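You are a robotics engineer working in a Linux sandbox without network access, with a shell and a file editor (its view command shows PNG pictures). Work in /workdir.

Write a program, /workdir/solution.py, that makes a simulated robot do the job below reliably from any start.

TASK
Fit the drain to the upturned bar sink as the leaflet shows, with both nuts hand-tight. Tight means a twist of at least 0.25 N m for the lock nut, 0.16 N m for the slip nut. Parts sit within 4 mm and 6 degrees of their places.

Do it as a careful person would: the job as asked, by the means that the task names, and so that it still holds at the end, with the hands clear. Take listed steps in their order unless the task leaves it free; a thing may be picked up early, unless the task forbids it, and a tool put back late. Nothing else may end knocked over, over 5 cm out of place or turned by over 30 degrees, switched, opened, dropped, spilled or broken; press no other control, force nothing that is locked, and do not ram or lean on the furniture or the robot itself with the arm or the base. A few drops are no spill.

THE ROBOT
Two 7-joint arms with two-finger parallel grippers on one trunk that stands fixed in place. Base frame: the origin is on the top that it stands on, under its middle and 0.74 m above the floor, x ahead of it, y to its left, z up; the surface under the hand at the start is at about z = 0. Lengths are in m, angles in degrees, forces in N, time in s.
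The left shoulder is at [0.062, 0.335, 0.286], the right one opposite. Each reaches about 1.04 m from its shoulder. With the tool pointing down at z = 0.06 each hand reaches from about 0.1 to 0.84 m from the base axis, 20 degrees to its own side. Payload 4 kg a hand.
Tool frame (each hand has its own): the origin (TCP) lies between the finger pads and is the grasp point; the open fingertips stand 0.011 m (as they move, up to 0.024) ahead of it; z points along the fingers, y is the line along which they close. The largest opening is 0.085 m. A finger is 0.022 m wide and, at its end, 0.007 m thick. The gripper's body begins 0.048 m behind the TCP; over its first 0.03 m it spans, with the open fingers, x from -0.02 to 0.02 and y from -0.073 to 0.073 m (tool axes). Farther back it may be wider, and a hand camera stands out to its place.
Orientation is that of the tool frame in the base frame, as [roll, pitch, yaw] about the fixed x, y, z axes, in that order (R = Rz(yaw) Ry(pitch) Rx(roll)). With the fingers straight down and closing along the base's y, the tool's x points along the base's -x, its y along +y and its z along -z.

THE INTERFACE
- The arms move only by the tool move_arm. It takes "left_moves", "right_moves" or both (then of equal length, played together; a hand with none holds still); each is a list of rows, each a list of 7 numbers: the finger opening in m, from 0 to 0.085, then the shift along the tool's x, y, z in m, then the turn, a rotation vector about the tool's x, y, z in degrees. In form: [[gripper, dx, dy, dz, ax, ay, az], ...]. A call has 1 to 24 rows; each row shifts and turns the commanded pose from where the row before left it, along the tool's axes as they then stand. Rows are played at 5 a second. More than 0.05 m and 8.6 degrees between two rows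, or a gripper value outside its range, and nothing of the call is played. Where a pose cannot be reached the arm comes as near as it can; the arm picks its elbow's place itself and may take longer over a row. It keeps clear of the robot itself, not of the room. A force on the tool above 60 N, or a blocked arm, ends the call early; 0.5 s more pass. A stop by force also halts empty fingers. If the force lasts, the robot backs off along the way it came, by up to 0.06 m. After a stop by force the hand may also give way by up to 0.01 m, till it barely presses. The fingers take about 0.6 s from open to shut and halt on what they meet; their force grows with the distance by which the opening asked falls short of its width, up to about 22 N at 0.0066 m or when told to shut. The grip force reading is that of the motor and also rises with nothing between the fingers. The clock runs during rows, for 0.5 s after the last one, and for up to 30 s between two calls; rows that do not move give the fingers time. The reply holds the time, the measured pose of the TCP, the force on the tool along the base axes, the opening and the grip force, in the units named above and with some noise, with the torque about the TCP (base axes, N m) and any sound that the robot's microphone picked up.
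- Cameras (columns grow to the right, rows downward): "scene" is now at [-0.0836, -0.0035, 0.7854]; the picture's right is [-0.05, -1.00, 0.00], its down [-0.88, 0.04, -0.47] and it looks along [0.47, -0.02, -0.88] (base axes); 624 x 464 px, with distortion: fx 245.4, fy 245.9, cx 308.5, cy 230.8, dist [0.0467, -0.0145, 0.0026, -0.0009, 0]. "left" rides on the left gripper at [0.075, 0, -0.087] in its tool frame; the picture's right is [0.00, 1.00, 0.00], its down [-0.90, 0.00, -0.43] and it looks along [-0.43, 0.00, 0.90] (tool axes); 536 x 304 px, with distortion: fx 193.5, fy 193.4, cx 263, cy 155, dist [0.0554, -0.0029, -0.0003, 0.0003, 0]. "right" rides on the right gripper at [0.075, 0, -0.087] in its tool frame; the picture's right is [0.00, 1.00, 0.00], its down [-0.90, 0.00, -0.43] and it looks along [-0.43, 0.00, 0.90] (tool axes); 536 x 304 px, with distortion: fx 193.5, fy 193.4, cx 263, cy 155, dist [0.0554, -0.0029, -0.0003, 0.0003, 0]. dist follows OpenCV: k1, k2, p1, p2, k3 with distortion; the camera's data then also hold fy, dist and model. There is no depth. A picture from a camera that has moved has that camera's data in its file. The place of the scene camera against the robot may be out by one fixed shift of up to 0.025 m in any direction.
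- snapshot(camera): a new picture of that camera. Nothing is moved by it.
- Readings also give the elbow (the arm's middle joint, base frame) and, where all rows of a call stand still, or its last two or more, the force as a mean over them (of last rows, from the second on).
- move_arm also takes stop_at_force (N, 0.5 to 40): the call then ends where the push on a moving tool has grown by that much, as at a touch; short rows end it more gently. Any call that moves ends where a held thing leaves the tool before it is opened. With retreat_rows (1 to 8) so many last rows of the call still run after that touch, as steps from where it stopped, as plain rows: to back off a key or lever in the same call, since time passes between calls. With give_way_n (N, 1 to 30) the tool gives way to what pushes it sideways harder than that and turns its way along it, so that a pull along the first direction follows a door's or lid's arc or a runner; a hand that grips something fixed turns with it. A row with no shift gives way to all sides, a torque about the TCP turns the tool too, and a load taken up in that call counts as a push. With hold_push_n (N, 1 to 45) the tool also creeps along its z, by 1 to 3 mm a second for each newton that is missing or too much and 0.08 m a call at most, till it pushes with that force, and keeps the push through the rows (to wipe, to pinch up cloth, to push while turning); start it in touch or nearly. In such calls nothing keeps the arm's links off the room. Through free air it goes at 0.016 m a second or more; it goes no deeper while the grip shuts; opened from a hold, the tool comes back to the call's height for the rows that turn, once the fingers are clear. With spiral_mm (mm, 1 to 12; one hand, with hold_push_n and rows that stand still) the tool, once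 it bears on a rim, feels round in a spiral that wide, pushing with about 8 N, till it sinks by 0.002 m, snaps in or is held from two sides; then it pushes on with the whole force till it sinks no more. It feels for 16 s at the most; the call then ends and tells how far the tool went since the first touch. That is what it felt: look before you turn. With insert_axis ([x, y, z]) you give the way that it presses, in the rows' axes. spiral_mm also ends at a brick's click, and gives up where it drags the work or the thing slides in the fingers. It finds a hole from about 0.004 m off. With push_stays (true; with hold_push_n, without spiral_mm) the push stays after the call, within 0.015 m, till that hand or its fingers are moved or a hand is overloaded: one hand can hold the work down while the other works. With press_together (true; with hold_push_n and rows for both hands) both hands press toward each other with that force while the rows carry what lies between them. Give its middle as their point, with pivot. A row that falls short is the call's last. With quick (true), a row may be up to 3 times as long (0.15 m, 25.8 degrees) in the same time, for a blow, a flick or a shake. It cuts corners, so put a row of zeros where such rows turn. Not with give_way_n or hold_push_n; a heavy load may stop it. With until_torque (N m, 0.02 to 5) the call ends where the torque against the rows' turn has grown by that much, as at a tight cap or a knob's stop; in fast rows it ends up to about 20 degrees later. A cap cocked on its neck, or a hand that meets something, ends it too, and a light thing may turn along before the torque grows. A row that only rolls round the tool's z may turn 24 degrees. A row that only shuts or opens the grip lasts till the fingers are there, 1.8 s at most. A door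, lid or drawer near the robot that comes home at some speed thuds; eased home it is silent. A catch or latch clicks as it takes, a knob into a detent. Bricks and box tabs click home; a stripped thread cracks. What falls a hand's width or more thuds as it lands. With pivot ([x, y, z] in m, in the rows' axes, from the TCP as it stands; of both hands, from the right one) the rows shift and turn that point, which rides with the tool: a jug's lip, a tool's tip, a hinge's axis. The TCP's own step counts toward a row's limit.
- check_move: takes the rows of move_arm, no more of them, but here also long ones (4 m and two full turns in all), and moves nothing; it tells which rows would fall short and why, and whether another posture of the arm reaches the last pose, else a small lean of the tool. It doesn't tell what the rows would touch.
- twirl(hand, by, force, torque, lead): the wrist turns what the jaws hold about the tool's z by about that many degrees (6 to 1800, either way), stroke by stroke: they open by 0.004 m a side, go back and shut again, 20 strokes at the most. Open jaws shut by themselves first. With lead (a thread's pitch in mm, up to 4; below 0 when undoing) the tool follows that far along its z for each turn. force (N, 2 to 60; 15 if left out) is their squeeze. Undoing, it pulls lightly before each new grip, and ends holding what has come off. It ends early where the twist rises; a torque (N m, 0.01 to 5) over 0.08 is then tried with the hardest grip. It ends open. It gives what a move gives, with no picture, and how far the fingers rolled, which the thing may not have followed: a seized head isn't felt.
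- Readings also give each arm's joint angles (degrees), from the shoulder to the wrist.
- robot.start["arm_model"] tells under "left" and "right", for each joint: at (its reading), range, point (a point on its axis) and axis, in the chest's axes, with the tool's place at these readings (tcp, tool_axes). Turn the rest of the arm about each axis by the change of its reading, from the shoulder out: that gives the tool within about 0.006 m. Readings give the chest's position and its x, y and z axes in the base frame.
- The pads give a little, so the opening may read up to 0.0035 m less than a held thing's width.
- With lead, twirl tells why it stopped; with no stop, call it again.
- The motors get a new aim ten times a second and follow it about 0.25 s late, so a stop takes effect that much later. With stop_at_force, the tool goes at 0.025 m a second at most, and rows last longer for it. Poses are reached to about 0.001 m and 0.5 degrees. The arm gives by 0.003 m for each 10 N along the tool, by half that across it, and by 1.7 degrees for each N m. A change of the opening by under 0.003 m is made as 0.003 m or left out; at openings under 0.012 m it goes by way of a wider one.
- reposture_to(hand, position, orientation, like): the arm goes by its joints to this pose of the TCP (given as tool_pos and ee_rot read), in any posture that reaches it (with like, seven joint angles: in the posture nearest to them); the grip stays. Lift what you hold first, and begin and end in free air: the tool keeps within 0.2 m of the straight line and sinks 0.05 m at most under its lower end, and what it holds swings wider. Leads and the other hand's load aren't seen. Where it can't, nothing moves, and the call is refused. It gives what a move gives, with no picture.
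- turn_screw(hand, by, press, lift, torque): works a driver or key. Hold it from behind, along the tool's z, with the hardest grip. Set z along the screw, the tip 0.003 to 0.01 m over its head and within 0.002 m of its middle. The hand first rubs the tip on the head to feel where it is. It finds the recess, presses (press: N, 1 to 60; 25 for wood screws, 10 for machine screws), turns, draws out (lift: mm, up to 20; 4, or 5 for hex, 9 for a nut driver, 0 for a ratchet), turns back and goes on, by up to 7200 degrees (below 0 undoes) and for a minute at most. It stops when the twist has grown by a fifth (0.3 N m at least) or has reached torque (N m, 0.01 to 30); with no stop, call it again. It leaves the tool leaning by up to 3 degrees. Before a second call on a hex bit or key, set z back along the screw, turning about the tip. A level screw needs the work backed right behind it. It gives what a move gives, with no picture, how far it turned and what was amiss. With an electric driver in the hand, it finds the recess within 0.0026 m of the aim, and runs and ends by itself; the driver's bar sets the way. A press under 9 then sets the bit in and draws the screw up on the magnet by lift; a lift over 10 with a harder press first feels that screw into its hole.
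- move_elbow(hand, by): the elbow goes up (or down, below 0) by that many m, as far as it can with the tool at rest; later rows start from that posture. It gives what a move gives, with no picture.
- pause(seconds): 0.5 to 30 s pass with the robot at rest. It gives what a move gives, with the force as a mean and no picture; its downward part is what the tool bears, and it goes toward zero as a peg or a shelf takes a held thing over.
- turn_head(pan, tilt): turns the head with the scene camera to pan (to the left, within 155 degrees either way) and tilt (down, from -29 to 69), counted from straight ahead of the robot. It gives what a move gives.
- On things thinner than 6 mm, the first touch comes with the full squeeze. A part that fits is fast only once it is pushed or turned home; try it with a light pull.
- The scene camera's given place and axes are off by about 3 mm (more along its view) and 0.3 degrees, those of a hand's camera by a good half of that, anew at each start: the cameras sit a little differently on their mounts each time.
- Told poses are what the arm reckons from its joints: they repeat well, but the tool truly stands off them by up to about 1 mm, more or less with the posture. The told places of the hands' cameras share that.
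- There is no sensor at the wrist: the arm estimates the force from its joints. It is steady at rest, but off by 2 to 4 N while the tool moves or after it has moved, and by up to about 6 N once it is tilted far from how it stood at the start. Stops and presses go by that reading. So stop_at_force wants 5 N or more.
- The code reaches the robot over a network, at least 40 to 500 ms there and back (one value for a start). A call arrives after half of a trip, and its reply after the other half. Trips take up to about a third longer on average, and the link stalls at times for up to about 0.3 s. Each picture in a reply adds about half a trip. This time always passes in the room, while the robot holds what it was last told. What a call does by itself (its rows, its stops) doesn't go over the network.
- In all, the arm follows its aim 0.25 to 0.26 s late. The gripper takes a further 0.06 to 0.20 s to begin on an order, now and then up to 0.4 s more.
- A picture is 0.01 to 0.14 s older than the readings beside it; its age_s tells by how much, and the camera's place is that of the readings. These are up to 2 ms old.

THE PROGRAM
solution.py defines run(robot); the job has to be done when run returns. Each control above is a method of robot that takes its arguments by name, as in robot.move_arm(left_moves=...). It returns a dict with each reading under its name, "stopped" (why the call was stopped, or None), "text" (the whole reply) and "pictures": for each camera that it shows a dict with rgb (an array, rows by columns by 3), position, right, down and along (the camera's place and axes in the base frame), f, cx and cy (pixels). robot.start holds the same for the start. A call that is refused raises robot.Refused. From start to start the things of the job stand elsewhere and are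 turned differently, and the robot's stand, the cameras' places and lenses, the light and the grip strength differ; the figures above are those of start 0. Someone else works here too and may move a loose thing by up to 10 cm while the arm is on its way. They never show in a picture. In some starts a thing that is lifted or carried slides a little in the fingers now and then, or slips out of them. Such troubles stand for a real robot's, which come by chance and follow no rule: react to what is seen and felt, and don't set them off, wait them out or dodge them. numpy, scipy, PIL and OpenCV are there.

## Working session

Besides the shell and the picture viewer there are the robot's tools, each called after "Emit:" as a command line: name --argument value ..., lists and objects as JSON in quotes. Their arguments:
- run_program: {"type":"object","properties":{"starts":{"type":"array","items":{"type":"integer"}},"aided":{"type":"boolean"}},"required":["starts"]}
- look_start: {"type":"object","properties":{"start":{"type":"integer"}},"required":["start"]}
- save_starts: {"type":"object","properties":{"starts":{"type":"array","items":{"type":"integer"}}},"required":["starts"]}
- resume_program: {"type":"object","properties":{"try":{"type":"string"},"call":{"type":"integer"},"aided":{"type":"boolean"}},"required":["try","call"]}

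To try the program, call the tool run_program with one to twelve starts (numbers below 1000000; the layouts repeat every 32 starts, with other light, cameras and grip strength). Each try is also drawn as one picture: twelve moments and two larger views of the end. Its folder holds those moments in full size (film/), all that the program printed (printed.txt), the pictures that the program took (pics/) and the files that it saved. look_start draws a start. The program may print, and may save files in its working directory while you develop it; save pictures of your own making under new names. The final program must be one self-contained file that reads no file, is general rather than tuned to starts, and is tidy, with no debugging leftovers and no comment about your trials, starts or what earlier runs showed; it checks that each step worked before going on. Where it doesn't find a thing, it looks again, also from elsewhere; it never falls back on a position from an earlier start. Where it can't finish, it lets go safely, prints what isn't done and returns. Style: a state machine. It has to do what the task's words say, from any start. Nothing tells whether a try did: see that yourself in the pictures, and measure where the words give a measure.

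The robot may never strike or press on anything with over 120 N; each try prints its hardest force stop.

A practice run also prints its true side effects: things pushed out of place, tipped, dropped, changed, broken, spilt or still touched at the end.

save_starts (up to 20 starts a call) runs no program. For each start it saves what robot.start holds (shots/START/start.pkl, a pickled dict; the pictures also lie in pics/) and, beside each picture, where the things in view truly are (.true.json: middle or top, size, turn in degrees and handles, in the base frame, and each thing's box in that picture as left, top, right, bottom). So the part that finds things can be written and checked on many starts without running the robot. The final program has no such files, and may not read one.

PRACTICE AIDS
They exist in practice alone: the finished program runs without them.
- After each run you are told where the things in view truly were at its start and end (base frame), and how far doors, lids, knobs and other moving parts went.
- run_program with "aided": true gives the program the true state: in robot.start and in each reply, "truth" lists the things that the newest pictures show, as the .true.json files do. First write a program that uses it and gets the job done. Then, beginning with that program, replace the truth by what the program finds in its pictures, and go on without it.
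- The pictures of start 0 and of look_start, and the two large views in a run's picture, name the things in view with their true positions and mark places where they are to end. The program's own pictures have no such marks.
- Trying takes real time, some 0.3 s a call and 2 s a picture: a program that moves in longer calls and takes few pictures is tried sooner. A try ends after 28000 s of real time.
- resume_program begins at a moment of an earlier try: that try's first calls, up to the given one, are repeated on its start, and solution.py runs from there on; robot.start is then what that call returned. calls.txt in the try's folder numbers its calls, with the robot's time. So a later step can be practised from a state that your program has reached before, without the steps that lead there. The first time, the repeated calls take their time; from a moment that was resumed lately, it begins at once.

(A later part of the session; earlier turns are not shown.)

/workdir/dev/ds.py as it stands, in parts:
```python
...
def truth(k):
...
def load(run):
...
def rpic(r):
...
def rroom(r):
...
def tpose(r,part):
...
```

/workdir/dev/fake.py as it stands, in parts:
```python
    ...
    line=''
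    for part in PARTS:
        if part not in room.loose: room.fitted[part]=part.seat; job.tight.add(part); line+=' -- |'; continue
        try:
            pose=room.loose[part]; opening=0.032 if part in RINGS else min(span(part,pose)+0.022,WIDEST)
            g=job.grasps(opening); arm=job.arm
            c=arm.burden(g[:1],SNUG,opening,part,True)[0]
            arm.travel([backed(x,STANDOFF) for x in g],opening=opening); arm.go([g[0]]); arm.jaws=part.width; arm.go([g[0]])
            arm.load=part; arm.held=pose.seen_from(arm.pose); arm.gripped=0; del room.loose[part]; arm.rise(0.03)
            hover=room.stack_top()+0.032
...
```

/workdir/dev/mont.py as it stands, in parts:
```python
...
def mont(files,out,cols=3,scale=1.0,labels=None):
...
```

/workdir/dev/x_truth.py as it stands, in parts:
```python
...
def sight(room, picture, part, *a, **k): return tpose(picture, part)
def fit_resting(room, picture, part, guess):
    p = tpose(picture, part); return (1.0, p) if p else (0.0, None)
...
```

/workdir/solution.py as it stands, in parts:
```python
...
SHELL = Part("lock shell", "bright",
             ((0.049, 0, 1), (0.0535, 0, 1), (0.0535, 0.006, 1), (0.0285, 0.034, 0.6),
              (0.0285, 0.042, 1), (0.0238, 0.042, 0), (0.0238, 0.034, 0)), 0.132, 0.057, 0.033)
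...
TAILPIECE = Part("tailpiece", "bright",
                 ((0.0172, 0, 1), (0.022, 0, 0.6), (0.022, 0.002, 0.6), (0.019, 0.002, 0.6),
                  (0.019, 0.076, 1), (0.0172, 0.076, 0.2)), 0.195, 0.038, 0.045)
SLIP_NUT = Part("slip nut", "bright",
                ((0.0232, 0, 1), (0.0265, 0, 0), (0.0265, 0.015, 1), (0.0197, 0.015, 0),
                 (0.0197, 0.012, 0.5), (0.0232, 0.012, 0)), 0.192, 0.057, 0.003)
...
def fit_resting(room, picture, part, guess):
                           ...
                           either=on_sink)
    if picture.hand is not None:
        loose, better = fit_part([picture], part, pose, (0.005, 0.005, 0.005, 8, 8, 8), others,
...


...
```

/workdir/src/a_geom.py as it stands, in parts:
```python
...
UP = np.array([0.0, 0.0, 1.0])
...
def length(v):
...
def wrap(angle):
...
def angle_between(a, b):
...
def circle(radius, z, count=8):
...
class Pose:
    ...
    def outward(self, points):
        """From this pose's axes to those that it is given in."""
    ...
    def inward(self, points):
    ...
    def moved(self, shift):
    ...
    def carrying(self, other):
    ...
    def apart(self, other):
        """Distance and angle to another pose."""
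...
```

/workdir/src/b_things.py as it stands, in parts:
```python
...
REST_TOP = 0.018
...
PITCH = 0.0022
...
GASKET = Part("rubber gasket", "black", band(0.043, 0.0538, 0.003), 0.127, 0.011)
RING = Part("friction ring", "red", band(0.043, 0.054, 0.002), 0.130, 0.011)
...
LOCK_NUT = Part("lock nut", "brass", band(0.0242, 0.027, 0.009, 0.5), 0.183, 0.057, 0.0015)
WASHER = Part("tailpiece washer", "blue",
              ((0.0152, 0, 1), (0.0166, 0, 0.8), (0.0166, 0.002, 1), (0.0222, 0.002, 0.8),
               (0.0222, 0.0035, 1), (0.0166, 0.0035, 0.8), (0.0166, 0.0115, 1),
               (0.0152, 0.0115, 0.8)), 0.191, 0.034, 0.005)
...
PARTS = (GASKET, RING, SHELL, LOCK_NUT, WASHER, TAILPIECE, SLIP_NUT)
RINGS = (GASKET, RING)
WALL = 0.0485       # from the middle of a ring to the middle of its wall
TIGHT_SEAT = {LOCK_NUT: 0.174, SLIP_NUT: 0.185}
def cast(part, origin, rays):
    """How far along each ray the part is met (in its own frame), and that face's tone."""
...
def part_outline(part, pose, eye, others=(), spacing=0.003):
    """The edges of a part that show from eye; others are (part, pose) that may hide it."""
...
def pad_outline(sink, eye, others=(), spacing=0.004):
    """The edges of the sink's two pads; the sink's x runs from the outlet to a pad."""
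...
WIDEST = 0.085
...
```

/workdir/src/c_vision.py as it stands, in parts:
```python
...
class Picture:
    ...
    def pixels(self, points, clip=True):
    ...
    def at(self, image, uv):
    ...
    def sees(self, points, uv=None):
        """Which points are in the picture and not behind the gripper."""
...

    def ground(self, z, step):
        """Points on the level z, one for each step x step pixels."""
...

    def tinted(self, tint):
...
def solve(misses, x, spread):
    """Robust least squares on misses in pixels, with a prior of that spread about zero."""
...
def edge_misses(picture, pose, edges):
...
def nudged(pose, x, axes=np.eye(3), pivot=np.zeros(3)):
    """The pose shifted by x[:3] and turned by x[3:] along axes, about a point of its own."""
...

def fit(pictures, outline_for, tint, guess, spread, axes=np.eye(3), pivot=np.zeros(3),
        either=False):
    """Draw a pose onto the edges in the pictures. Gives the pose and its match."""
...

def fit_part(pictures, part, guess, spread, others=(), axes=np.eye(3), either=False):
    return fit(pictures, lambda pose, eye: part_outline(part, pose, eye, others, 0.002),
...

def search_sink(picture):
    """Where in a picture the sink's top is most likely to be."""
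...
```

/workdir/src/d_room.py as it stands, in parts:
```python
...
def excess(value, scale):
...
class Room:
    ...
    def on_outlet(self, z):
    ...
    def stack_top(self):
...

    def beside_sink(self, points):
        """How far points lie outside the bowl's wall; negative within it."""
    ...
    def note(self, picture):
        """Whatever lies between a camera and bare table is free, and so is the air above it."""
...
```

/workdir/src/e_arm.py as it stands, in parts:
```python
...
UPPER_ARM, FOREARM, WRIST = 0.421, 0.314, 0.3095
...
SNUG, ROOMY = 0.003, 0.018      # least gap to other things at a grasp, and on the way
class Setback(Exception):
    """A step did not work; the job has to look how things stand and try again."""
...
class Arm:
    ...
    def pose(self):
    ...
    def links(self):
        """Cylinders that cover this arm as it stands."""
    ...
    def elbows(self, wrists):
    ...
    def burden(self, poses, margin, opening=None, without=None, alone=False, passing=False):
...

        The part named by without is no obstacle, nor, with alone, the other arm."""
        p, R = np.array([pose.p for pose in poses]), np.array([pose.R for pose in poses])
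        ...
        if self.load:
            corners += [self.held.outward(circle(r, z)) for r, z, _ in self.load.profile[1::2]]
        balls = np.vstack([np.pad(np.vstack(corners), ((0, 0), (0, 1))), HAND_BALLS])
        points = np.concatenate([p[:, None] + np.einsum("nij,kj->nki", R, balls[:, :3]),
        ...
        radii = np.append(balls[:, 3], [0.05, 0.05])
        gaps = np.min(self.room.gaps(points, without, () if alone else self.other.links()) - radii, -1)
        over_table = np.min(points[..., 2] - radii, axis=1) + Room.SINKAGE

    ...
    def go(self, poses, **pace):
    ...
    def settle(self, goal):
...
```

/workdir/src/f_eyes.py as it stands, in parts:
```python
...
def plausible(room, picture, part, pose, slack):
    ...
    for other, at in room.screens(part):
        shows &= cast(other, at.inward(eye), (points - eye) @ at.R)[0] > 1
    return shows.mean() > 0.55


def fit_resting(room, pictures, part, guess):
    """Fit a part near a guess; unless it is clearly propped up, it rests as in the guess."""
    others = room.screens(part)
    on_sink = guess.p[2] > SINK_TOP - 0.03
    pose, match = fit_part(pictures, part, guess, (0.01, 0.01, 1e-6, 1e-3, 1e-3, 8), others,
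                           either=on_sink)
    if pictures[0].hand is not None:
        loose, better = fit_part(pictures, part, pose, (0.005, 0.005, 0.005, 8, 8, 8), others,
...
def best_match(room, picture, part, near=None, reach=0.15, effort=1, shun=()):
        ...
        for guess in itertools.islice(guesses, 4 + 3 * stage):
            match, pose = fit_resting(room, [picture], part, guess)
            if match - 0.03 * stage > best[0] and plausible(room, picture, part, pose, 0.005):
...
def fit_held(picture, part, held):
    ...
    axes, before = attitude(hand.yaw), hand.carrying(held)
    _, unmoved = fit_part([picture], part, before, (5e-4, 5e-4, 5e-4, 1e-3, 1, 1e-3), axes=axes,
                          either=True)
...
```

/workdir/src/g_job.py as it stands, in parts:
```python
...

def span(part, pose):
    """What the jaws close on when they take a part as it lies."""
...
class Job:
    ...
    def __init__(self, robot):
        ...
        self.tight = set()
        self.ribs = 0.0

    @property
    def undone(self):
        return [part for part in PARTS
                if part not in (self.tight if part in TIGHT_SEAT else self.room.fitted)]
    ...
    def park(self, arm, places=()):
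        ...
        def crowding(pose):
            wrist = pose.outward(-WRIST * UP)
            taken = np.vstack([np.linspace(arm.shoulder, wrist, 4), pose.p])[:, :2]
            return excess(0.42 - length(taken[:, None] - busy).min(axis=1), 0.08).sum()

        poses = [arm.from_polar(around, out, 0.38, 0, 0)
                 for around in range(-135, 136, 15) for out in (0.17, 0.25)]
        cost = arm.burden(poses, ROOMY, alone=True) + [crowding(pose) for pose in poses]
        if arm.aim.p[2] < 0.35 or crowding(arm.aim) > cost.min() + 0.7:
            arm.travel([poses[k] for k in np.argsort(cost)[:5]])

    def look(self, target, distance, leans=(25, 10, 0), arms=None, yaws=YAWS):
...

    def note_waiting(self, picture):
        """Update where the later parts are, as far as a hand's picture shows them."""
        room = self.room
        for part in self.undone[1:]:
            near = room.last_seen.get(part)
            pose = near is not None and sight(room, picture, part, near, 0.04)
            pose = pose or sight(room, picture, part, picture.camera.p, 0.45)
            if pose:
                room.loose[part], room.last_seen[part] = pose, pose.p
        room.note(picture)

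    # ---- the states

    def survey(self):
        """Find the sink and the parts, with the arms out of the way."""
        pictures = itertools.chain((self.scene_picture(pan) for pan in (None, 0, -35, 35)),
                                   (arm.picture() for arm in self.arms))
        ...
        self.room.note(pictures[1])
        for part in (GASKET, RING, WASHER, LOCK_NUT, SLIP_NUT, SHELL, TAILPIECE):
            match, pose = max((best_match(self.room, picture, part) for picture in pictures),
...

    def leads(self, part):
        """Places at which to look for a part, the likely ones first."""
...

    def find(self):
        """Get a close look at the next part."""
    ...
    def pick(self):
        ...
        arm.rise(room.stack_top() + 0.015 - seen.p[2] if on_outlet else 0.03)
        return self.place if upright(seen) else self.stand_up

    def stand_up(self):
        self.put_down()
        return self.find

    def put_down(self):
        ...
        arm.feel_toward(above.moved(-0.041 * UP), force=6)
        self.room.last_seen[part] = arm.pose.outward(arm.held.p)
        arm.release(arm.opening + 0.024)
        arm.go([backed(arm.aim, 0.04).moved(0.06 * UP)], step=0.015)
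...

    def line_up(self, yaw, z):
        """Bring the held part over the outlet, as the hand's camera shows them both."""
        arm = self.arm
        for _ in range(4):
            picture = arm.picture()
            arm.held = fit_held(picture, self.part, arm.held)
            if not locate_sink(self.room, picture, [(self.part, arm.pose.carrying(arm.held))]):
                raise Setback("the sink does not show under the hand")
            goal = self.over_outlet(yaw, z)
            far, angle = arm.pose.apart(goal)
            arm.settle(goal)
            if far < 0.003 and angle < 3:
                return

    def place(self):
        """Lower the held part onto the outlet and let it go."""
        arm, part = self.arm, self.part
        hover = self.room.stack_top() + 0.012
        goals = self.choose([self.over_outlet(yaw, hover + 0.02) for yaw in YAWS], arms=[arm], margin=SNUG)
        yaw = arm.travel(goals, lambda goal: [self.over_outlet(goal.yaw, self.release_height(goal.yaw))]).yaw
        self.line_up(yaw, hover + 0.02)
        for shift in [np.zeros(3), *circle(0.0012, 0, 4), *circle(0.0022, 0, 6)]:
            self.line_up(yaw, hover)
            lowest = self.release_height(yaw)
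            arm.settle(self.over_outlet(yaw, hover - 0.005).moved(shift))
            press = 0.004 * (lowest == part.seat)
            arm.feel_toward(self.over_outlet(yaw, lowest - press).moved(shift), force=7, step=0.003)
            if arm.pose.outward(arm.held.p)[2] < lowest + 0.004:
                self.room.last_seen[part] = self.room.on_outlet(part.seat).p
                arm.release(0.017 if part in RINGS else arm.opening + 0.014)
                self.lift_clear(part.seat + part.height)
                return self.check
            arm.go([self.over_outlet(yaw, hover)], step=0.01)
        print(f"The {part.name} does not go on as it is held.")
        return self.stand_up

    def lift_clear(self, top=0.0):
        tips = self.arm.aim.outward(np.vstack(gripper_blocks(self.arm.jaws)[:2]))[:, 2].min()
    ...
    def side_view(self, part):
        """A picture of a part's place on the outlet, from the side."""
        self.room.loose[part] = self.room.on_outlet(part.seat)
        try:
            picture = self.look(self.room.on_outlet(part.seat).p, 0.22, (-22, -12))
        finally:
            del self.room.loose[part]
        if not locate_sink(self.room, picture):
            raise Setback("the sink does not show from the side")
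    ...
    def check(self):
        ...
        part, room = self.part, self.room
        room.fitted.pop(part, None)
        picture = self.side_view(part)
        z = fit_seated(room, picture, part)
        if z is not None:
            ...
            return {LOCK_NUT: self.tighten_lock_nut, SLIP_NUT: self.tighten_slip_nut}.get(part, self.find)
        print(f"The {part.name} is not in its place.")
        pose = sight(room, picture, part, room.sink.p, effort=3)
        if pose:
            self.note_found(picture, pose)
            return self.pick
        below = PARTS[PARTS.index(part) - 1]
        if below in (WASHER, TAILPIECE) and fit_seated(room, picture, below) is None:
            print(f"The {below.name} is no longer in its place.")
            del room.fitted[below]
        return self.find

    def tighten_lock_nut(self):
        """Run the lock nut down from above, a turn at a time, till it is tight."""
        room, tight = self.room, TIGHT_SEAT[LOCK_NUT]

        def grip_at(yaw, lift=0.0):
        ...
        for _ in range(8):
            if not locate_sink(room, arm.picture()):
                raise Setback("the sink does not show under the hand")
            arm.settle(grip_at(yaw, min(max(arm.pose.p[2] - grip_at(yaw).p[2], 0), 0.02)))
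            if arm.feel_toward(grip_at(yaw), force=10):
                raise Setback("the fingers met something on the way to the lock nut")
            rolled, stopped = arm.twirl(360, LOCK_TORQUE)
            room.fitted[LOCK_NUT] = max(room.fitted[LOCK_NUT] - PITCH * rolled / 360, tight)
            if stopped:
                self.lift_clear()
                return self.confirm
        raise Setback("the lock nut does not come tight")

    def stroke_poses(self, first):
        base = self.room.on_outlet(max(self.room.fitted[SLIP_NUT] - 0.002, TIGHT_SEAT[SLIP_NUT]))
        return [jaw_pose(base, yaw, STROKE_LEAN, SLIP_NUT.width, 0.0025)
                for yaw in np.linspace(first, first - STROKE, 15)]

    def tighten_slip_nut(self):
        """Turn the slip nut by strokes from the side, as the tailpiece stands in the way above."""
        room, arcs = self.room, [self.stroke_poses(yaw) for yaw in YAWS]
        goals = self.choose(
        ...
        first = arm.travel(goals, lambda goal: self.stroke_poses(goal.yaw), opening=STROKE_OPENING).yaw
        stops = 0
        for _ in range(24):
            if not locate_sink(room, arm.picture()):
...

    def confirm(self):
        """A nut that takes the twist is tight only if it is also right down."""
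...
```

View /workdir/dev/m.png

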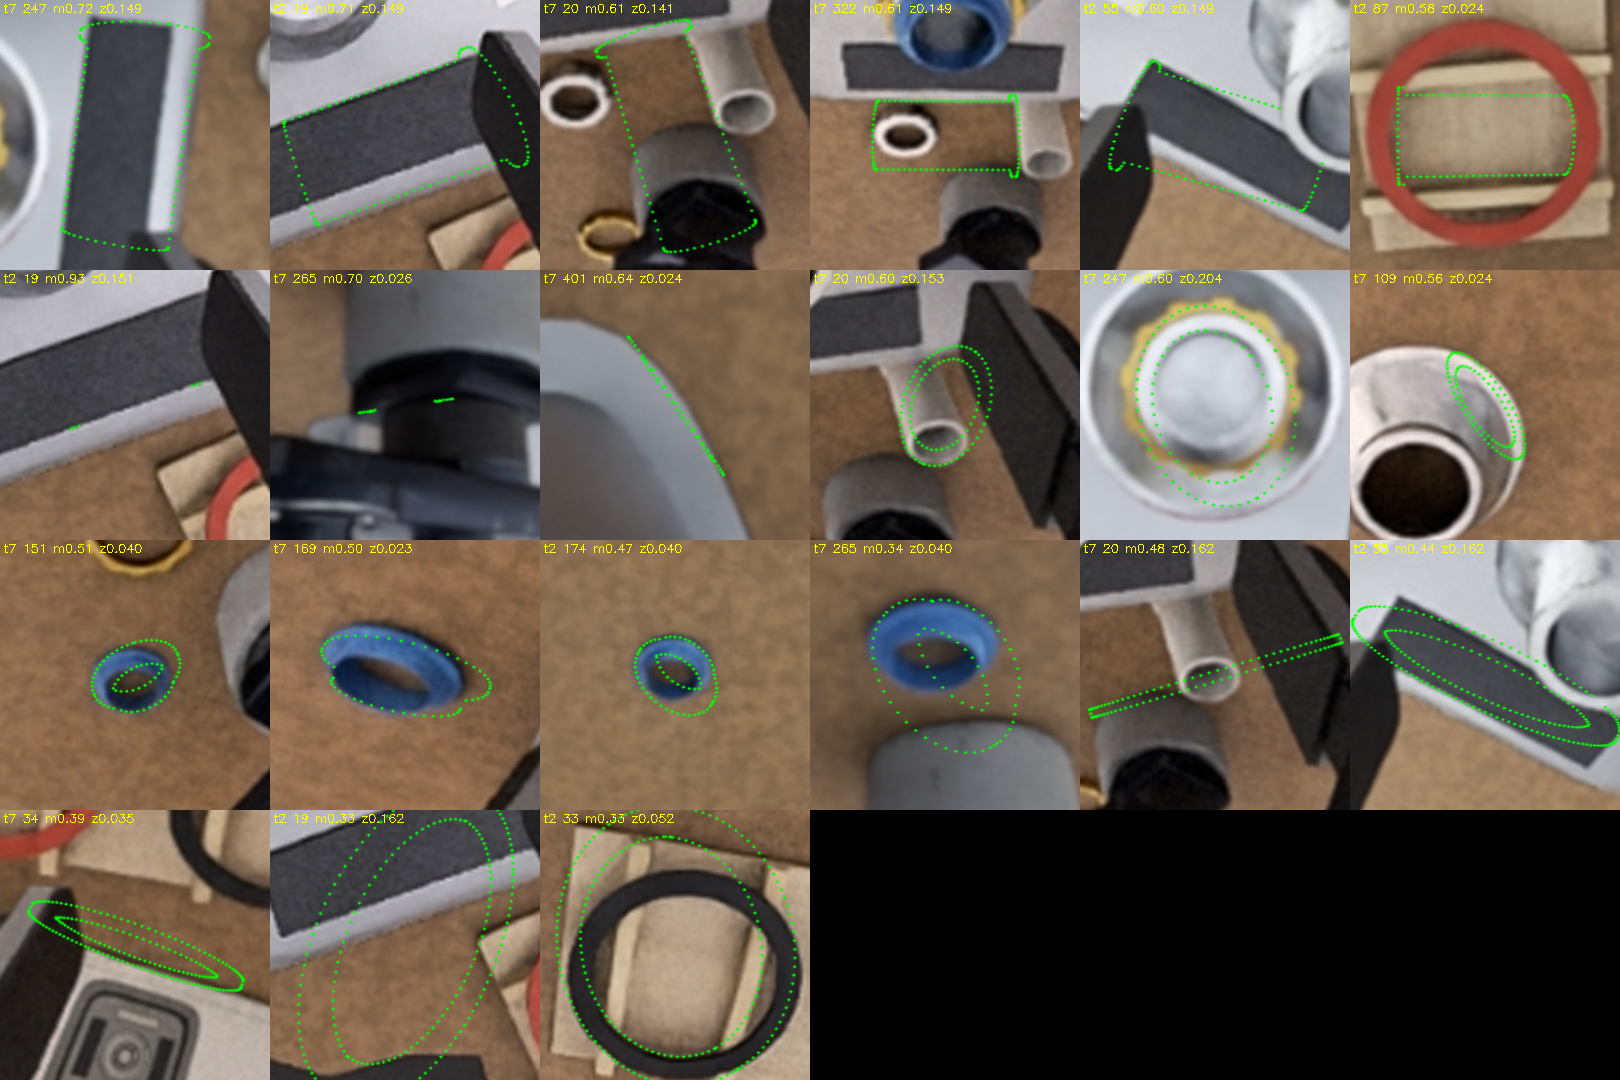

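```bash
cd /workdir; cat > dev/t.py <<'E'
from ds import *
for part in (SHELL,TAILPIECE,SLIP_NUT):
  out=[]
  for run in ('022_start7','022_start2','021_start1','020_start1'):
    for r in load(run):
        t=r['truth'].get(part.name)
        if not t or r['hand'] is None or t['tilt']>3: continue
        p=rpic(r); pose=tpose(r,part); eye=p.camera.p
        if length(pose.p-eye)>0.4: continue
        points=pose.outward(part.cloud)
        if p.sees(points).mean()<0.7: continue
        depth,tone=cast(part,pose.inward(eye),(points-eye)@pose.R)
        lit=(tone>0.55)&p.sees(points)
        v=p.at(p.tinted('bright'),p.pixels(points[lit]))
        out.append((round(float(np.median(v)),2),round(float(np.mean(p.at(p.table,p.pixels(points[lit])))),2),run[-2:],r['n'],int(lit.sum())))
  print(part.name,len(part.cloud),sorted(out)[:12],sorted(out)[-3:])
r=load('022_start7')[3];p=rpic(r);room=rroom(r)
print(p.at(p.tinted('bright'),p.pixels(room.sink.outward([[0.08,0,0],[-0.08,0,0],[0,0.08,0],[0,-0.08,0]]))))
E
python3 dev/t.py
```

```text
lock shell 156 [(0.64, 0.0, 't2', 453, 138), (0.66, 0.0, 't2', 431, 139), (0.67, 0.0, 't7', 658, 125), (0.72, 0.0, 't7', 463, 134), (0.73, 0.0, 't7', 598, 128), (0.76, 0.0, 't2', 408, 131), (0.76, 0.0, 't7', 617, 129), (0.76, 0.0, 't7', 636, 127), (0.77, 0.0, 't7', 539, 131), (0.78, 0.0, 't7', 512, 132), (0.79, 0.0, 't7', 505, 131), (0.79, 0.0, 't7', 678, 131)] [(1.73, 0.0, 't2', 604, 113), (1.75, 0.02, 't2', 624, 117), (1.76, 0.01, 't2', 726, 117)]
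tailpiece 216 [(0.96, 0.01, 't1', 92, 197), (1.02, 0.0, 't1', 322, 201), (1.09, 0.0, 't7', 693, 194), (1.14, 0.04, 't1', 408, 179), (1.15, 0.0, 't2', 276, 170), (1.15, 0.01, 't1', 256, 175), (1.2, 0.0, 't2', 281, 168), (1.2, 0.01, 't7', 396, 196), (1.21, 0.0, 't2', 305, 190), (1.24, 0.0, 't2', 296, 190), (1.24, 0.02, 't1', 350, 132), (1.25, 0.0, 't7', 344, 188)] [(1.78, 0.0, 't7', 622, 195), (1.78, 0.0, 't7', 641, 198), (1.79, 0.0, 't7', 603, 196)]
slip nut 96 [(0.43, 0.0, 't2', 558, 73), (0.43, 0.0, 't2', 579, 73), (0.44, 0.0, 't2', 499, 72), (0.46, 0.0, 't2', 519, 69), (0.47, 0.0, 't2', 476, 71), (0.47, 0.0, 't2', 720, 70), (0.48, 0.0, 't2', 598, 69), (0.49, 0.0, 't2', 679, 71), (0.5, 0.0, 't2', 431, 71), (0.5, 0.0, 't2', 453, 68), (0.5, 0.0, 't2', 539, 69), (0.5, 0.0, 't2', 638, 69)] [(2.06, 0.0, 't7', 332, 61), (2.1, 0.0, 't7', 344, 38), (2.2, 0.0, 't7', 371, 31)]
[0.5765116 0.5506977 1.1616279 1.7639536]
```

```bash
cd /workdir; python3 - <<'E'
s=open('src/f_eyes.py').read()
s=s.replace('''        shows &= cast(other, at.inward(eye), (points - eye) @ at.R)[0] > 1
    return shows.mean() > 0.55
''','''        shows &= cast(other, at.inward(eye), (points - eye) @ at.R)[0] > 1
    if shows.mean() < 0.55:
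        return False
    if part is TAILPIECE:       # the dark pads have much the same outline
        face = shows & (cast(part, pose.inward(eye), (points - eye) @ pose.R)[1] > 0.5)
        return np.sum(picture.at(picture.tinted(part.tint), picture.pixels(points[face])) - 0.87) > 0
    return len(part_outline(part, pose, eye, (), part.radius / 8).points) > 55
''')
s=s.replace('def fit_resting(room, pictures, part, guess):','def fit_resting(room, picture, part, guess):')
s=s.replace('fit_part(pictures, part,','fit_part([picture], part,').replace('if pictures[0].hand is not None:','if picture.hand is not None:')
s=s.replace('fit_resting(room, [picture], part, guess)','fit_resting(room, picture, part, guess)')
s=s.replace('fit_part([picture], ','fit_part(picture, ')
open('src/f_eyes.py','w').write(s)

s=open('src/c_vision.py').read()
a=s.index('def fit(pictures'); b=s.index('def search_sink(')
s=s[:a]+'''def fit(picture, outline_at, tint, guess, spread, axes=np.eye(3), pivot=np.zeros(3), either=False):
    """Draw a pose onto the edges in a picture. Gives the pose and its match."""
    x, spread, pose = np.zeros(6), np.maximum(spread, 1e-6), guess
    for reach in (3, 2, 1.5):
        edges = picture.edges(outline_at(pose), pose, tint, reach, either)
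        x = solve(lambda x: edge_misses(picture, nudged(guess, x, axes, pivot), edges), x, spread)
        pose = nudged(guess, x, axes, pivot)
    return pose, picture.match(outline_at(pose), pose, tint, either=either)[0]


def fit_part(picture, part, guess, spread, others=(), axes=np.eye(3), either=False):
    return fit(picture, lambda pose: part_outline(part, pose, picture.camera.p, others, 0.002),
               part.tint, guess, spread, axes, part.height / 2 * UP, either)


def fit_sink(picture, guess, others=()):
    return fit(picture, lambda pose: pad_outline(pose, picture.camera.p, others), "dark", guess,
               (0.03, 0.03, 0, 0, 0, 10))


'''+s[b:]
open('src/c_vision.py','w').write(s)
s=open('src/f_eyes.py').read()
s=s.replace('1e-6','0').replace('1e-3','0')
open('src/f_eyes.py','w').write(s)

s=open('src/e_arm.py').read()
s=s.replace('''        gaps = np.min(self.room.gaps(points, without, () if alone else self.other.links()) - radii, -1)
''','''        other = [(self.other.shoulder, UP, 0.3, 0.05)] if alone else self.other.links()
        gaps = np.min(self.room.gaps(points, without, other) - radii, axis=-1)
''')
s=s.replace('''The part named by without is no obstacle, nor, with alone, the other arm."""''','''The part named by without is no obstacle; with alone, the other arm will make way."""''')
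s=s.replace('''            corners += [self.held.outward(circle(r, z)) for r, z, _ in self.load.profile[1::2]]
''','''            corners += [self.held.outward(circle(r, z)) for r, z, _ in self.load.profile[1::2]]
''')
open('src/e_arm.py','w').write(s)

s=open('src/g_job.py').read()
s=s.replace('''        self.ribs = 0.0

''','''        self.ribs = 0.0
        self.mishaps = []           # part and tool pose of each grasp that came to nothing
        self.ghosts = []            # part and place of each sighting that a closer look belied

''')
s=s.replace('''            wrist = pose.outward(-WRIST * UP)
            taken = np.vstack([np.linspace(arm.shoulder, wrist, 4), pose.p])[:, :2]
''','''            wrist = pose.outward(-WRIST * UP)
            taken = np.vstack([np.linspace(arm.elbows(wrist), wrist, 4), pose.p])[:, :2]
''')
s=s.replace("for out in (0.17, 0.25)]","for out in (0.17, 0.25, 0.33, 0.41)]")
s=s.replace('''        cost = arm.burden(poses, ROOMY, alone=True) + [crowding(pose) for pose in poses]
        if arm.aim.p[2] < 0.35 or crowding(arm.aim) > cost.min() + 0.7:
''','''        cost = arm.burden(poses, ROOMY, alone=True) + [
            crowding(pose) + length(pose.p - arm.shoulder) + length(pose.p - arm.aim.p) for pose in poses]
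        if arm.aim.p[2] < 0.35 or crowding(arm.aim) > cost.min() + 0.3:
''')
a=s.index('    def note_waiting('); b=s.index('    # ---- the states')
s=s[:a]+'''    def note_waiting(self, picture):
        """Update where the later parts are, as far as a hand's picture shows them."""
        room = self.room
        for part in self.undone[1:]:
            if part in room.fitted:
                continue
            known = room.loose.get(part)
            pose = known and sight(room, picture, part, known.p, 0.04)
            pose = pose or sight(room, picture, part, picture.camera.p, 0.45)
            if pose:
                room.loose[part], room.last_seen[part] = pose, pose.p
            elif known and picture.shows_table(known.outward(part.cloud)):
                del room.loose[part]
        room.note(picture)

'''+s[b:]
a=s.index('        for part in (GASKET, RING, WASHER, LOCK_NUT, SLIP_NUT, SHELL, TAILPIECE):'); b=s.index('    def leads(')
s=s[:a]+'''        for part in PARTS:
            match, pose = max((best_match(self.room, picture, part) for picture in pictures),
                              key=lambda found: found[0])
            if match > FAR_MATCH:
                self.room.loose[part], self.room.last_seen[part] = pose, pose.p
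        return self.find

'''+s[b:]
a=s.index('    def find(self):'); b=s.index('    def stand_up(')
s=s[:a]+'''    def search(self, picture, near, reach):
        """Search a hand's picture thoroughly for the present part. Gives match and pose."""
        ghosts = [place for part, place in self.ghosts if part is self.part]
        shun = [place for place in ghosts if sum(length(np.array(ghosts) - place) < 0.02) > 1]
        return best_match(self.room, picture, self.part, near, reach, 3, shun)

    def find(self):
        """Get a close look at the next part."""
        part, room = self.part, self.room
        room.loose.pop(part, None)
        for lead in self.leads(part):
            over_sink = room.beside_sink(lead * [1, 1, 0]) < 0
            target = np.array([*lead[:2], min(lead[2], room.stack_top()) if over_sink else 0.0])
            try:
                picture = self.look(target, 0.29)
            except Setback:
                continue
            if over_sink:
                locate_sink(room, picture)
            self.note_waiting(picture)
            match, pose = self.search(picture, target, 0.22)
            if match > CLOSE_MATCH:
                self.note_found(picture, pose)
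                return self.pick
        print(f"The {part.name} is nowhere to be seen.")
        if any(ghost is part for ghost, _ in self.ghosts):
            self.ghosts.clear()
            return self.find
        return self.give_up

    def note_found(self, picture, pose):
        self.room.loose[self.part], self.room.last_seen[self.part] = pose, pose.p
        if self.part in RINGS and picture.opening > 0.06:
            self.ribs = rib_bearing(picture, pose)

    def look_again(self, picture, sure, enough):
        """The present part's pose from closer by, or None. A match under sure starts a search."""
        part, before = self.part, self.room.loose[self.part]
        match, pose = fit_resting(self.room, picture, part, before)
        if match < sure:
            better, other = self.search(picture, before.p, 0.15)
            if better > max(match + 0.05, CLOSE_MATCH):
                match, pose = better, other
        if match < enough:
            self.ghosts.append((part, before.p))
            return None
        self.note_found(picture, pose)
        return pose

    def grasps(self, opening):
        """Choose an arm for the present part. Gives grasps after which it reaches the outlet."""
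        part, pose = self.part, self.room.loose[self.part]
        poses = ring_grasps(part, pose, self.ribs) if part in RINGS else round_grasps(part, pose)
        held = np.array([pose.axis @ grasp.R for grasp in poses])
        slants = np.round(np.degrees(np.arctan2(held[:, 0], -held[:, 2])))
        above = self.room.on_outlet(self.room.stack_top() + 0.03)
        tried = [sum(6 * np.all(np.less(grasp.apart(failed), (0.03, 25)))
                     for thing, failed in self.mishaps if thing is part) for grasp in poses]

        def extra(arm):
            def burden(poses):
                return arm.burden(poses, SNUG, opening, part, alone=True)

            cost = burden([backed(grasp, STANDOFF) for grasp in poses]) / 3 + tried
            if not upright(pose):
                return cost + excess(np.abs(slants) - 45, 15)
            onward = {slant: burden([jaw_pose(above, yaw, slant, part.width, part.grip)
                                     for yaw in YAWS]).min() for slant in set(slants)}
            return cost + excess(np.abs(slants), 18) + [min(onward[slant], 30) for slant in slants]

        return self.choose(poses, extra, margin=SNUG, opening=opening, without=part)

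    def pick(self):
        """Take the present part, with one look from just behind the grasp and one from there."""
        part, room = self.part, self.room
        pose = room.loose[part]
        opening = 0.032 if part in RINGS else min(span(part, pose) + 0.022, WIDEST)
        goals = [backed(grasp, STANDOFF) for grasp in self.grasps(opening)]
        arm = self.arm
        if not arm.calibrated:
            self.calibrate()
        self.mishaps.append((part, backed(goals[0], -STANDOFF)))
        goal = arm.travel(goals, lambda goal: [backed(goal, -STANDOFF)], opening=WIDEST)
        self.mishaps[-1] = (part, backed(goal, -STANDOFF))
        picture = arm.picture()
        self.note_waiting(picture)
        seen = self.look_again(picture, 0.78, CLOSE_MATCH)
        if seen is None:
            return self.find
        if differ(seen, pose, 0.006, 8):
            self.mishaps.pop()
            return self.pick
        self.reach_round(seen, backed(goal, -STANDOFF).moved(seen.p - pose.p), opening)
        there = self.look_again(arm.picture(), 0.55, 0.4)
        if there is None or differ(there, seen, 0.005, 12):
            arm.go([goal], step=0.015)
            return self.pick if there else self.find
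        arm.grasp(part, seen, span(part, seen))
        self.mishaps.pop()
        del room.loose[part]
        on_drain = room.on_drain(part, seen)
        arm.rise(room.stack_top() + 0.015 - seen.p[2] if on_drain else 0.03)
        return self.place if upright(seen) and not (on_drain and part in PERCHED) else self.set_aside

    def reach_round(self, pose, grasp, opening):
        """Feel the way to a grasp; a ring that lies flat is taken with the fingertips on the top."""
        arm, part = self.arm, self.part
        arm.jaws = opening
        arm.settle(backed(grasp, STANDOFF - 0.02))
        flat = part in RINGS and abs(pose.p[2] - REST_TOP) > 0.006
        if arm.feel_toward(backed(grasp, -0.003 * flat), force=7 if flat else 10):
            if length(arm.pose.p - grasp.p) > 0.005:
                arm.go([backed(grasp, STANDOFF)], step=0.015)
                raise Setback(f"the fingers met something on the way to the {part.name}")
            arm.rise(0.002)
        elif not flat:
            arm.settle(grasp)

'''+s[b:]
s=s.replace('''    def stand_up(self):
        self.put_down()
        return self.find
''','''    def set_aside(self):
        """Put the part down to take it anew; see meanwhile to what it was to rest on."""
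        self.put_down()
        return self.check if self.part in PERCHED else self.find
''').replace('self.stand_up','self.set_aside')
s=s.replace('''def span(part, pose):''','''def differ(pose, other, shift, tilt):
    return length(pose.p - other.p) > shift or angle_between(pose.axis, other.axis) > tilt


def span(part, pose):''')
a=s.index('    def line_up('); b=s.index('    def lift_clear(')
s=s[:a]+'''    def line_up(self, yaw, z):
        """Bring the held part over the outlet, as the hand's camera shows them both."""
        arm = self.arm
        for _ in range(4):
            picture = arm.picture()
            arm.held = fit_held(picture, self.part, arm.held)
            if not locate_sink(self.room, picture, [(self.part, arm.pose.carrying(arm.held))]):
                raise Setback("the sink does not show under the hand")
            goal = self.over_outlet(yaw, z)
            if length((goal.p - arm.pose.p)[:2]) < 0.008 and arm.pose.apart(goal)[1] < 3:
                return
            arm.settle(goal)

    def place(self):
        """Lower the held part onto the outlet and let it go."""
        arm, part = self.arm, self.part
        hover = self.room.stack_top() + 0.025
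        goals = self.choose([self.over_outlet(yaw, hover) for yaw in YAWS], arms=[arm], margin=SNUG)
        yaw = arm.travel(goals, lambda goal: [self.over_outlet(goal.yaw, self.release_height(goal.yaw))]).yaw
        for shift in [np.zeros(3), *circle(0.0012, 0, 4), *circle(0.0022, 0, 6)]:
            self.line_up(yaw, hover)
            lowest = self.release_height(yaw)
            arm.settle(self.over_outlet(yaw, hover - 0.016).moved(shift))
            press = 0.004 * (lowest == part.seat)
            arm.feel_toward(self.over_outlet(yaw, lowest - press).moved(shift), force=7, step=0.003)
            if arm.pose.outward(arm.held.p)[2] < lowest + 0.004:
                self.room.last_seen[part] = self.room.on_outlet(part.seat).p
                arm.release(0.017 if part in RINGS else arm.opening + 0.014)
                self.lift_clear(part.seat + part.height)
                return self.check
            arm.go([self.over_outlet(yaw, hover - 0.01)], step=0.01)
        print(f"The {part.name} does not go on as it is held.")
        return self.set_aside

'''+s[b:]
a=s.index('        print(f"The {part.name} is not in its place.")'); b=s.index('    def tighten_lock_nut(')
s=s[:a]+'''        print(f"The {part.name} is not in its place.")
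        if part not in room.loose:
            match, pose = self.search(picture, room.sink.p, 0.15)
            if match > CLOSE_MATCH:
                self.note_found(picture, pose)
        pose = room.loose.get(part)
        if part in PERCHED and not (pose and room.on_drain(part, pose)):
            below = PARTS[PARTS.index(part) - 1]
            if fit_seated(room, picture, below) is None:
                del room.fitted[below]
                room.last_seen[below] = room.on_outlet(below.seat).p
                return self.check
        return self.pick if pose else self.find

'''+s[b:]
s=s.replace('''        self.room.loose[part] = self.room.on_outlet(part.seat)
        try:
            picture = self.look(self.room.on_outlet(part.seat).p, 0.22, (-22, -12))
        finally:
            del self.room.loose[part]
''','''        self.room.fitted[part] = part.seat
        try:
            picture = self.look(self.room.on_outlet(part.seat).p, 0.22, (-22, -12))
        finally:
            del self.room.fitted[part]
''')
s=s.replace('''        room.fitted.pop(part, None)
        picture = self.side_view(part)
''','''        picture = self.side_view(part)
''')
s=s.replace('''        self.room.last_seen[part] = arm.pose.outward(arm.held.p)
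        arm.release(''','''        self.room.loose[part] = arm.pose.carrying(arm.held)
        self.room.last_seen[part] = self.room.loose[part].p
        arm.release(''')
a=s.index('        stops = 0\n'); b=s.index('    def confirm(')
s=s[:a]+'''        if not locate_sink(room, arm.picture()):
            raise Setback("the sink does not show under the hand")
        arm.settle(backed(self.stroke_poses(first)[0], 0.05))
        if arm.feel_toward(self.stroke_poses(first)[0], force=10):
            raise Setback("the fingers met something on the way to the slip nut")
        stops = 0
        for _ in range(20):
            arc = self.stroke_poses(first)
            arm.settle(arc[0])
            rolled, stopped = arm.stroke(arc, SLIP_NUT.width, SLIP_TORQUE)
            room.fitted[SLIP_NUT] = max(room.fitted[SLIP_NUT] - PITCH * rolled / 360, TIGHT_SEAT[SLIP_NUT])
            arm.set_jaws(STROKE_OPENING)
            stops = stops + 1 if stopped else 0
            if stops == 3:
                arm.go([backed(arm.aim, 0.06)], step=0.015)
                return self.confirm
            arm.go([pose for pose in arc[::-1] if wrap(pose.yaw - arm.aim.yaw) > -1] or arc[:1])
        raise Setback("the slip nut does not come tight")

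'''+s[b:]
open('src/g_job.py','w').write(s)

s=open('src/b_things.py').read()
s=s.replace('''WALL = 0.0485 ''','''PERCHED = (TAILPIECE, SLIP_NUT)     # these go onto a part that only lies loose in its place
WALL = 0.0485 ''')
open('src/b_things.py','w').write(s)
s=open('src/d_room.py').read()
s=s.replace('''    def beside_sink(self''','''    def on_drain(self, part, pose):
        """Whether a loose part is round the outlet or on it."""
        return length((pose.outward(part.height / 2 * UP) - self.sink.p)[:2]) < 0.02 + part.radius

    def beside_sink(self''')
open('src/d_room.py','w').write(s)
s=open('src/c_vision.py').read()
s=s.replace('''    def ground(self''','''    def shows_table(self, points):
        """Whether bare table shows where these points would be."""
        return np.mean(self.sees(points) & self.at(self.table, self.pixels(points))) > 0.8

    def ground(self''')
open('src/c_vision.py','w').write(s)
E
sed -i 's/stand_up/set_aside/' dev/z_dev.py
export OMP_NUM_THREADS=1 OPENBLAS_NUM_THREADS=1; (python3 dev/fake.py $(seq 0 15) > /tmp/f1.txt & python3 dev/fake.py $(seq 16 31) > /tmp/f2.txt; wait); cat /tmp/f1.txt /tmp/f2.txt
```

```text
0 sink [ 0.359 -0.035]  l -24  3.9  0.0 | r   0  0.5  0.0 | r  -8  0.3  0.0 | r  -8  0.4  0.0 | r -32  1.8  0.0 | l  -8  0.6  0.0 | r   0  0.0  0.0 | arc 5.4 6.2 9s
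1 sink [ 0.356 -0.033]  l -16  0.0  0.0 | l  -8  0.0  0.0 | r   0  0.2  0.0 | r   0  0.0  0.0 | -- | l -24  1.3  0.0 | l   0  0.0  0.0 | arc 5.4 6.2 8s    survey flanged tailpiece off 0.426
2 sink [ 0.369 -0.038]  r  16  0.3  0.0 | r   0  1.3  0.0 | l   0  0.0  0.0 | r   0  0.0  0.0 | r   0  0.0  0.0 | r  -8  1.3  0.0 | l   0  0.0  0.0 | arc 5.4 6.2 10s
3 sink [ 0.368 -0.221]  r   0  0.0  0.0 | r   0  0.0  0.0 | r -24  6.8  0.0 | r  -8  0.6  0.0 | r -24  7.4  0.0 | r   0  0.1  0.0 | r -24  7.4  0.0 | arc 10.1 inf 11s    survey tailpiece washer off 9.000    survey slip nut off 0.838
4 sink [ 0.308 -0.075]  l  -8  0.2  0.0 | r   0  0.0  0.0 | r   0  0.1  0.0 | -- | r  -8  0.1  0.0 | r   0  0.1  0.0 | l  -8  0.9  0.0 | arc 6.0 inf 10s
5 sink [ 0.38 -0.23]  r   0  0.0  0.0 | r   0  1.3  0.0 | r   0  0.0  0.0 | r  -8  1.9  0.0 | r -16  1.5  0.0 | r   0  0.1  0.0 | r -32  9.3  0.0 | arc 10.1 inf 8s    survey slip nut off 0.548
6 sink [ 0.38  -0.093]  r   8  0.0  0.0 | r   0  0.0  0.0 | r   0  0.0  0.0 | r -16  2.7  0.0 | r -32  2.6  0.0 | r   0  0.1  0.0 | l  16  0.4  0.0 | arc 5.9 inf 10s
7 sink [ 0.285 -0.227]  r   0  0.0  0.0 | r   0  0.0  0.0 | r   0  0.0  0.0 | r  -8  0.0  0.0 | r -32  8.4  0.0 | l   8  0.0  0.0 | r -16  0.0  0.0 | arc 9.6 inf 9s    survey tailpiece washer off 9.000
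8 sink [ 0.369 -0.239]  r   0  0.0  0.0 | r   0  0.0  0.0 | r  -8  0.0  0.0 | FAIL lock nut neither hand can get to where it is needed| r -32 10.2  0.0 | r -24  9.2  0.0 | r -32  2.0  0.0 | arc 10.1 inf 9s    survey tailpiece washer off 9.000    survey flanged tailpiece off 0.528
9 sink [ 0.285 -0.228]  r   0  0.0  0.0 | r  -8  0.0  0.0 | r  -8  0.0  0.0 | l   0  0.4  0.1 | r   0  0.2  0.0 | l   8  0.1  0.0 | r   0  0.0  0.0 | arc 9.6 inf 9s
10 sink [ 0.33  -0.085]  r   0  0.0  0.0 | r   0  0.0  0.0 | r  -8  0.1  0.0 | l   0  0.0  0.0 | r -16  1.5  0.0 | l  16  3.1  0.0 | r -16  0.2  0.0 | arc 6.0 inf 10s
11 sink [ 0.362 -0.041]  l -16  0.3  0.0 | l  -8  0.2  0.0 | l   8  0.1  0.0 | r   0  0.0  0.0 | r  -8  0.0  0.0 | r   0  0.1  0.0 | r  -8  0.1  0.0 | arc 5.4 6.2 11s
12 sink [ 0.359 -0.04 ]  r  16  0.2  0.0 | r   0  0.0  0.0 | r  -8  0.1  0.0 | l   0  0.1  0.0 | r -16  0.1  0.0 | r   0  0.1  0.0 | r -16  1.4  0.0 | arc 5.4 6.2 8s
13 sink [ 0.378 -0.023]  l  -8  0.2  0.0 | r   0  0.0  0.0 | r  -8  0.2  0.0 | r  -8  0.0  0.0 | r  -8  0.0  0.0 | l   0  0.3  0.0 | r -24  1.3  0.0 | arc 5.4 6.2 9s
14 sink [ 0.361 -0.036]  r  16  0.7  0.0 | r   0  0.0  0.0 | l   0  0.0  0.0 | r   0  0.0  0.0 | r -16  0.0  0.0 | r   0  0.1  0.0 | r   0  0.1  0.0 | arc 5.4 6.2 9s
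15 sink [ 0.303 -0.14 ]  r   0  0.0  0.0 | r   0  0.0  0.0 | r -24  0.9  0.0 | r  -8  0.0  0.0 | r  -8  2.6  0.0 | r   0  0.3  0.0 | r  -8  0.1  0.0 | arc 6.2 inf 11s
16 sink [ 0.31 -0.09]  r   8  0.0  0.0 | r   0  0.0  0.0 | l   0  0.2  0.0 | r   0  0.0  0.0 | r -24  9.2  0.0 | r   0  0.1  0.0 | r  -8  0.4  0.0 | arc 6.0 inf 9s    survey tailpiece washer off 9.000
17 sink [ 0.322 -0.062]  r  16  1.3  0.0 | r   0  0.0  0.0 | r   0  0.0  0.0 | l  -8  0.2  0.0 | r  -8  0.0  0.0 | r   0  0.0  0.0 | r   0  1.9  0.0 | arc 6.0 inf 10s
18 sink [ 0.326 -0.077]  r   8  0.0  0.0 | r   0  0.0  0.0 | r   0  0.2  0.0 | r   0  0.1  0.0 | r -16  0.0  0.0 | r   0  0.7  0.0 | l   8  0.2  0.0 | arc 6.0 inf 10s
19 sink [ 0.364 -0.018]  l  -8  0.5  0.0 | r   0  0.0  0.0 | r  -8  0.0  0.0 | l   0  0.0  0.0 | r -32  4.8  0.0 | r -24  2.2  0.0 | l   8  0.0  0.0 | arc 5.4 6.2 10s
20 sink [0.316 0.14 ]  l   0  0.0  0.0 | l  -8  0.0  0.0 | r   8  0.0  0.0 | l -24  2.3  0.0 | l   0  0.0  0.0 | l   0  0.0  0.0 | l   0  0.0  0.0 | arc inf 7.5 9s
21 sink [ 0.378 -0.032]  r   8  0.3  0.0 | r   0  0.3  0.0 | l   0  0.0  0.0 | r   8  0.4  0.0 | r -16  2.1  0.0 | r   8  0.2  0.0 | l   8  0.0  0.0 | arc 5.4 6.2 9s
22 sink [ 0.371 -0.041]  r  16  1.4  0.0 | r  24  1.3  0.0 | l   0  0.0  0.0 | r   0  0.0  0.0 | r -32  0.8  0.0 | r -16  4.1  0.0 | l   0  0.0  0.0 | arc 5.4 6.2 8s    survey flanged tailpiece off 0.436
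23 sink [ 0.368 -0.015]  r  16  2.2  0.0 | r   0  0.0  0.0 | l   8  0.0  0.0 | r   0  0.0  0.0 | r  -8  0.0  0.0 | r -24  2.0  0.0 | r  -8  0.0  0.0 | arc 5.4 6.2 10s
24 sink [ 0.305 -0.242]  r   0  0.0  0.0 | r   0  0.0  0.0 | l   0  0.4  0.5 | l   0  0.0  0.1 | l  -8  0.0  0.3 | r   0  0.0  0.0 | r   0  0.0  0.0 | arc 9.6 inf 8s
25 sink [ 0.382 -0.022]  r   8  3.2  0.0 | r   0  0.0  0.0 | l  -8  0.0  0.0 | l   8  0.2  0.0 | r -16  0.5  0.0 | r   0  0.0  0.0 | r  -8  0.0  0.0 | arc 5.4 6.2 10s
26 sink [ 0.363 -0.021]  r  16  0.5  0.0 | r   0  0.0  0.0 | r  -8  0.1  0.0 | r   0  0.0  0.0 | r -32  1.7  0.0 | l  -8  0.6  0.0 | r  -8  0.0  0.0 | arc 5.4 6.2 10s
27 sink [ 0.375 -0.092]  r   8  0.0  0.0 | r   0  0.0  0.0 | r -24  0.4  0.0 | r -16  3.9  0.0 | r -16  1.3  0.0 | r   0  0.1  0.0 | r   0  0.0  0.0 | arc 5.9 inf 10s    survey lock nut off 9.000
28 sink [ 0.37  -0.014]  l -16  0.0  0.0 | r   0  0.0  0.0 | r -24  0.0  0.0 | r  -8  0.4  0.0 | r   0  0.1  0.0 | r   0  0.1  0.0 | r  -8  0.0  0.0 | arc 5.4 6.2 8s
29 sink [ 0.371 -0.045]  l  -8  1.0  0.0 | r   0  0.3  0.0 | l   0  0.0  0.0 | r   0  0.3  0.0 | r  -8  0.0  0.0 | r   0  0.2  0.0 | r -16  0.6  0.0 | arc 5.4 6.2 11s
30 sink [ 0.358 -0.036]  l -16  0.3  0.0 | l  -8  0.5  0.0 | l  24  0.3  0.0 | r  -8  0.0  0.0 | r  -8  0.3  0.0 | r   0  0.0  0.0 | r   0  0.0  0.0 | arc 5.4 6.2 11s
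31 sink [0.391 0.16 ]  l   0  0.0  0.0 | l   0  0.8  0.0 | r   0  0.0  0.0 | r  -8  0.0  0.0 | r   8  0.7  0.0 | l   0  0.1  0.0 | l   0  0.0  0.0 | arc inf 8.1 9s
```

```bash
cd /workdir; cat > dev/t.py <<'E'
from ds import *
for k in (8,3,5,16,7):
    print(k,{n:t['centre'][:2] for n,t in truth(k).items()})
mont(['shots/%d/pics/000_scene.png'%k for k in (8,3,5,16)],'dev/m.png',2,1.5)
E
python3 dev/t.py
```

```text
8 {'rubber gasket': [0.154, 0.144], 'friction ring': [0.2, 0.016], 'lock shell': [0.314, -0.555], 'tailpiece washer': [0.159, -0.463], 'flanged tailpiece': [0.172, -0.644], 'lock nut': [0.153, -0.342], 'slip nut': [0.33, -0.715], 'drain leaflet': [0.638, 0.056], 'bar sink': [0.36, -0.23]}
3 {'rubber gasket': [0.162, 0.158], 'friction ring': [0.213, 0.031], 'lock shell': [0.049, -0.494], 'tailpiece washer': [0.198, -0.502], 'flanged tailpiece': [0.416, -0.552], 'lock nut': [0.304, -0.463], 'slip nut': [0.342, -0.706], 'bar sink': [0.36, -0.23], 'drain leaflet': [0.545, 0.183]}
5 {'rubber gasket': [0.148, 0.147], 'friction ring': [0.189, 0.017], 'lock shell': [0.396, -0.507], 'tailpiece washer': [0.284, -0.437], 'flanged tailpiece': [0.499, -0.572], 'lock nut': [0.353, -0.626], 'slip nut': [0.163, -0.617], 'drain leaflet': [0.561, 0.157], 'bar sink': [0.36, -0.23]}
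16 {'rubber gasket': [0.278, 0.322], 'friction ring': [0.278, 0.186], 'lock shell': [0.204, -0.317], 'tailpiece washer': [0.199, -0.519], 'flanged tailpiece': [0.555, -0.271], 'lock nut': [0.467, -0.498], 'slip nut': [0.351, -0.365], 'bar sink': [0.31, -0.08]}
7 {'rubber gasket': [0.611, -0.431], 'friction ring': [0.511, -0.339], 'lock shell': [0.302, 0.1], 'tailpiece washer': [-0.087, 0.061], 'flanged tailpiece': [0.078, -0.126], 'lock nut': [0.003, 0.108], 'slip nut': [0.131, -0.016], 'bar sink': [0.29, -0.233]}
```

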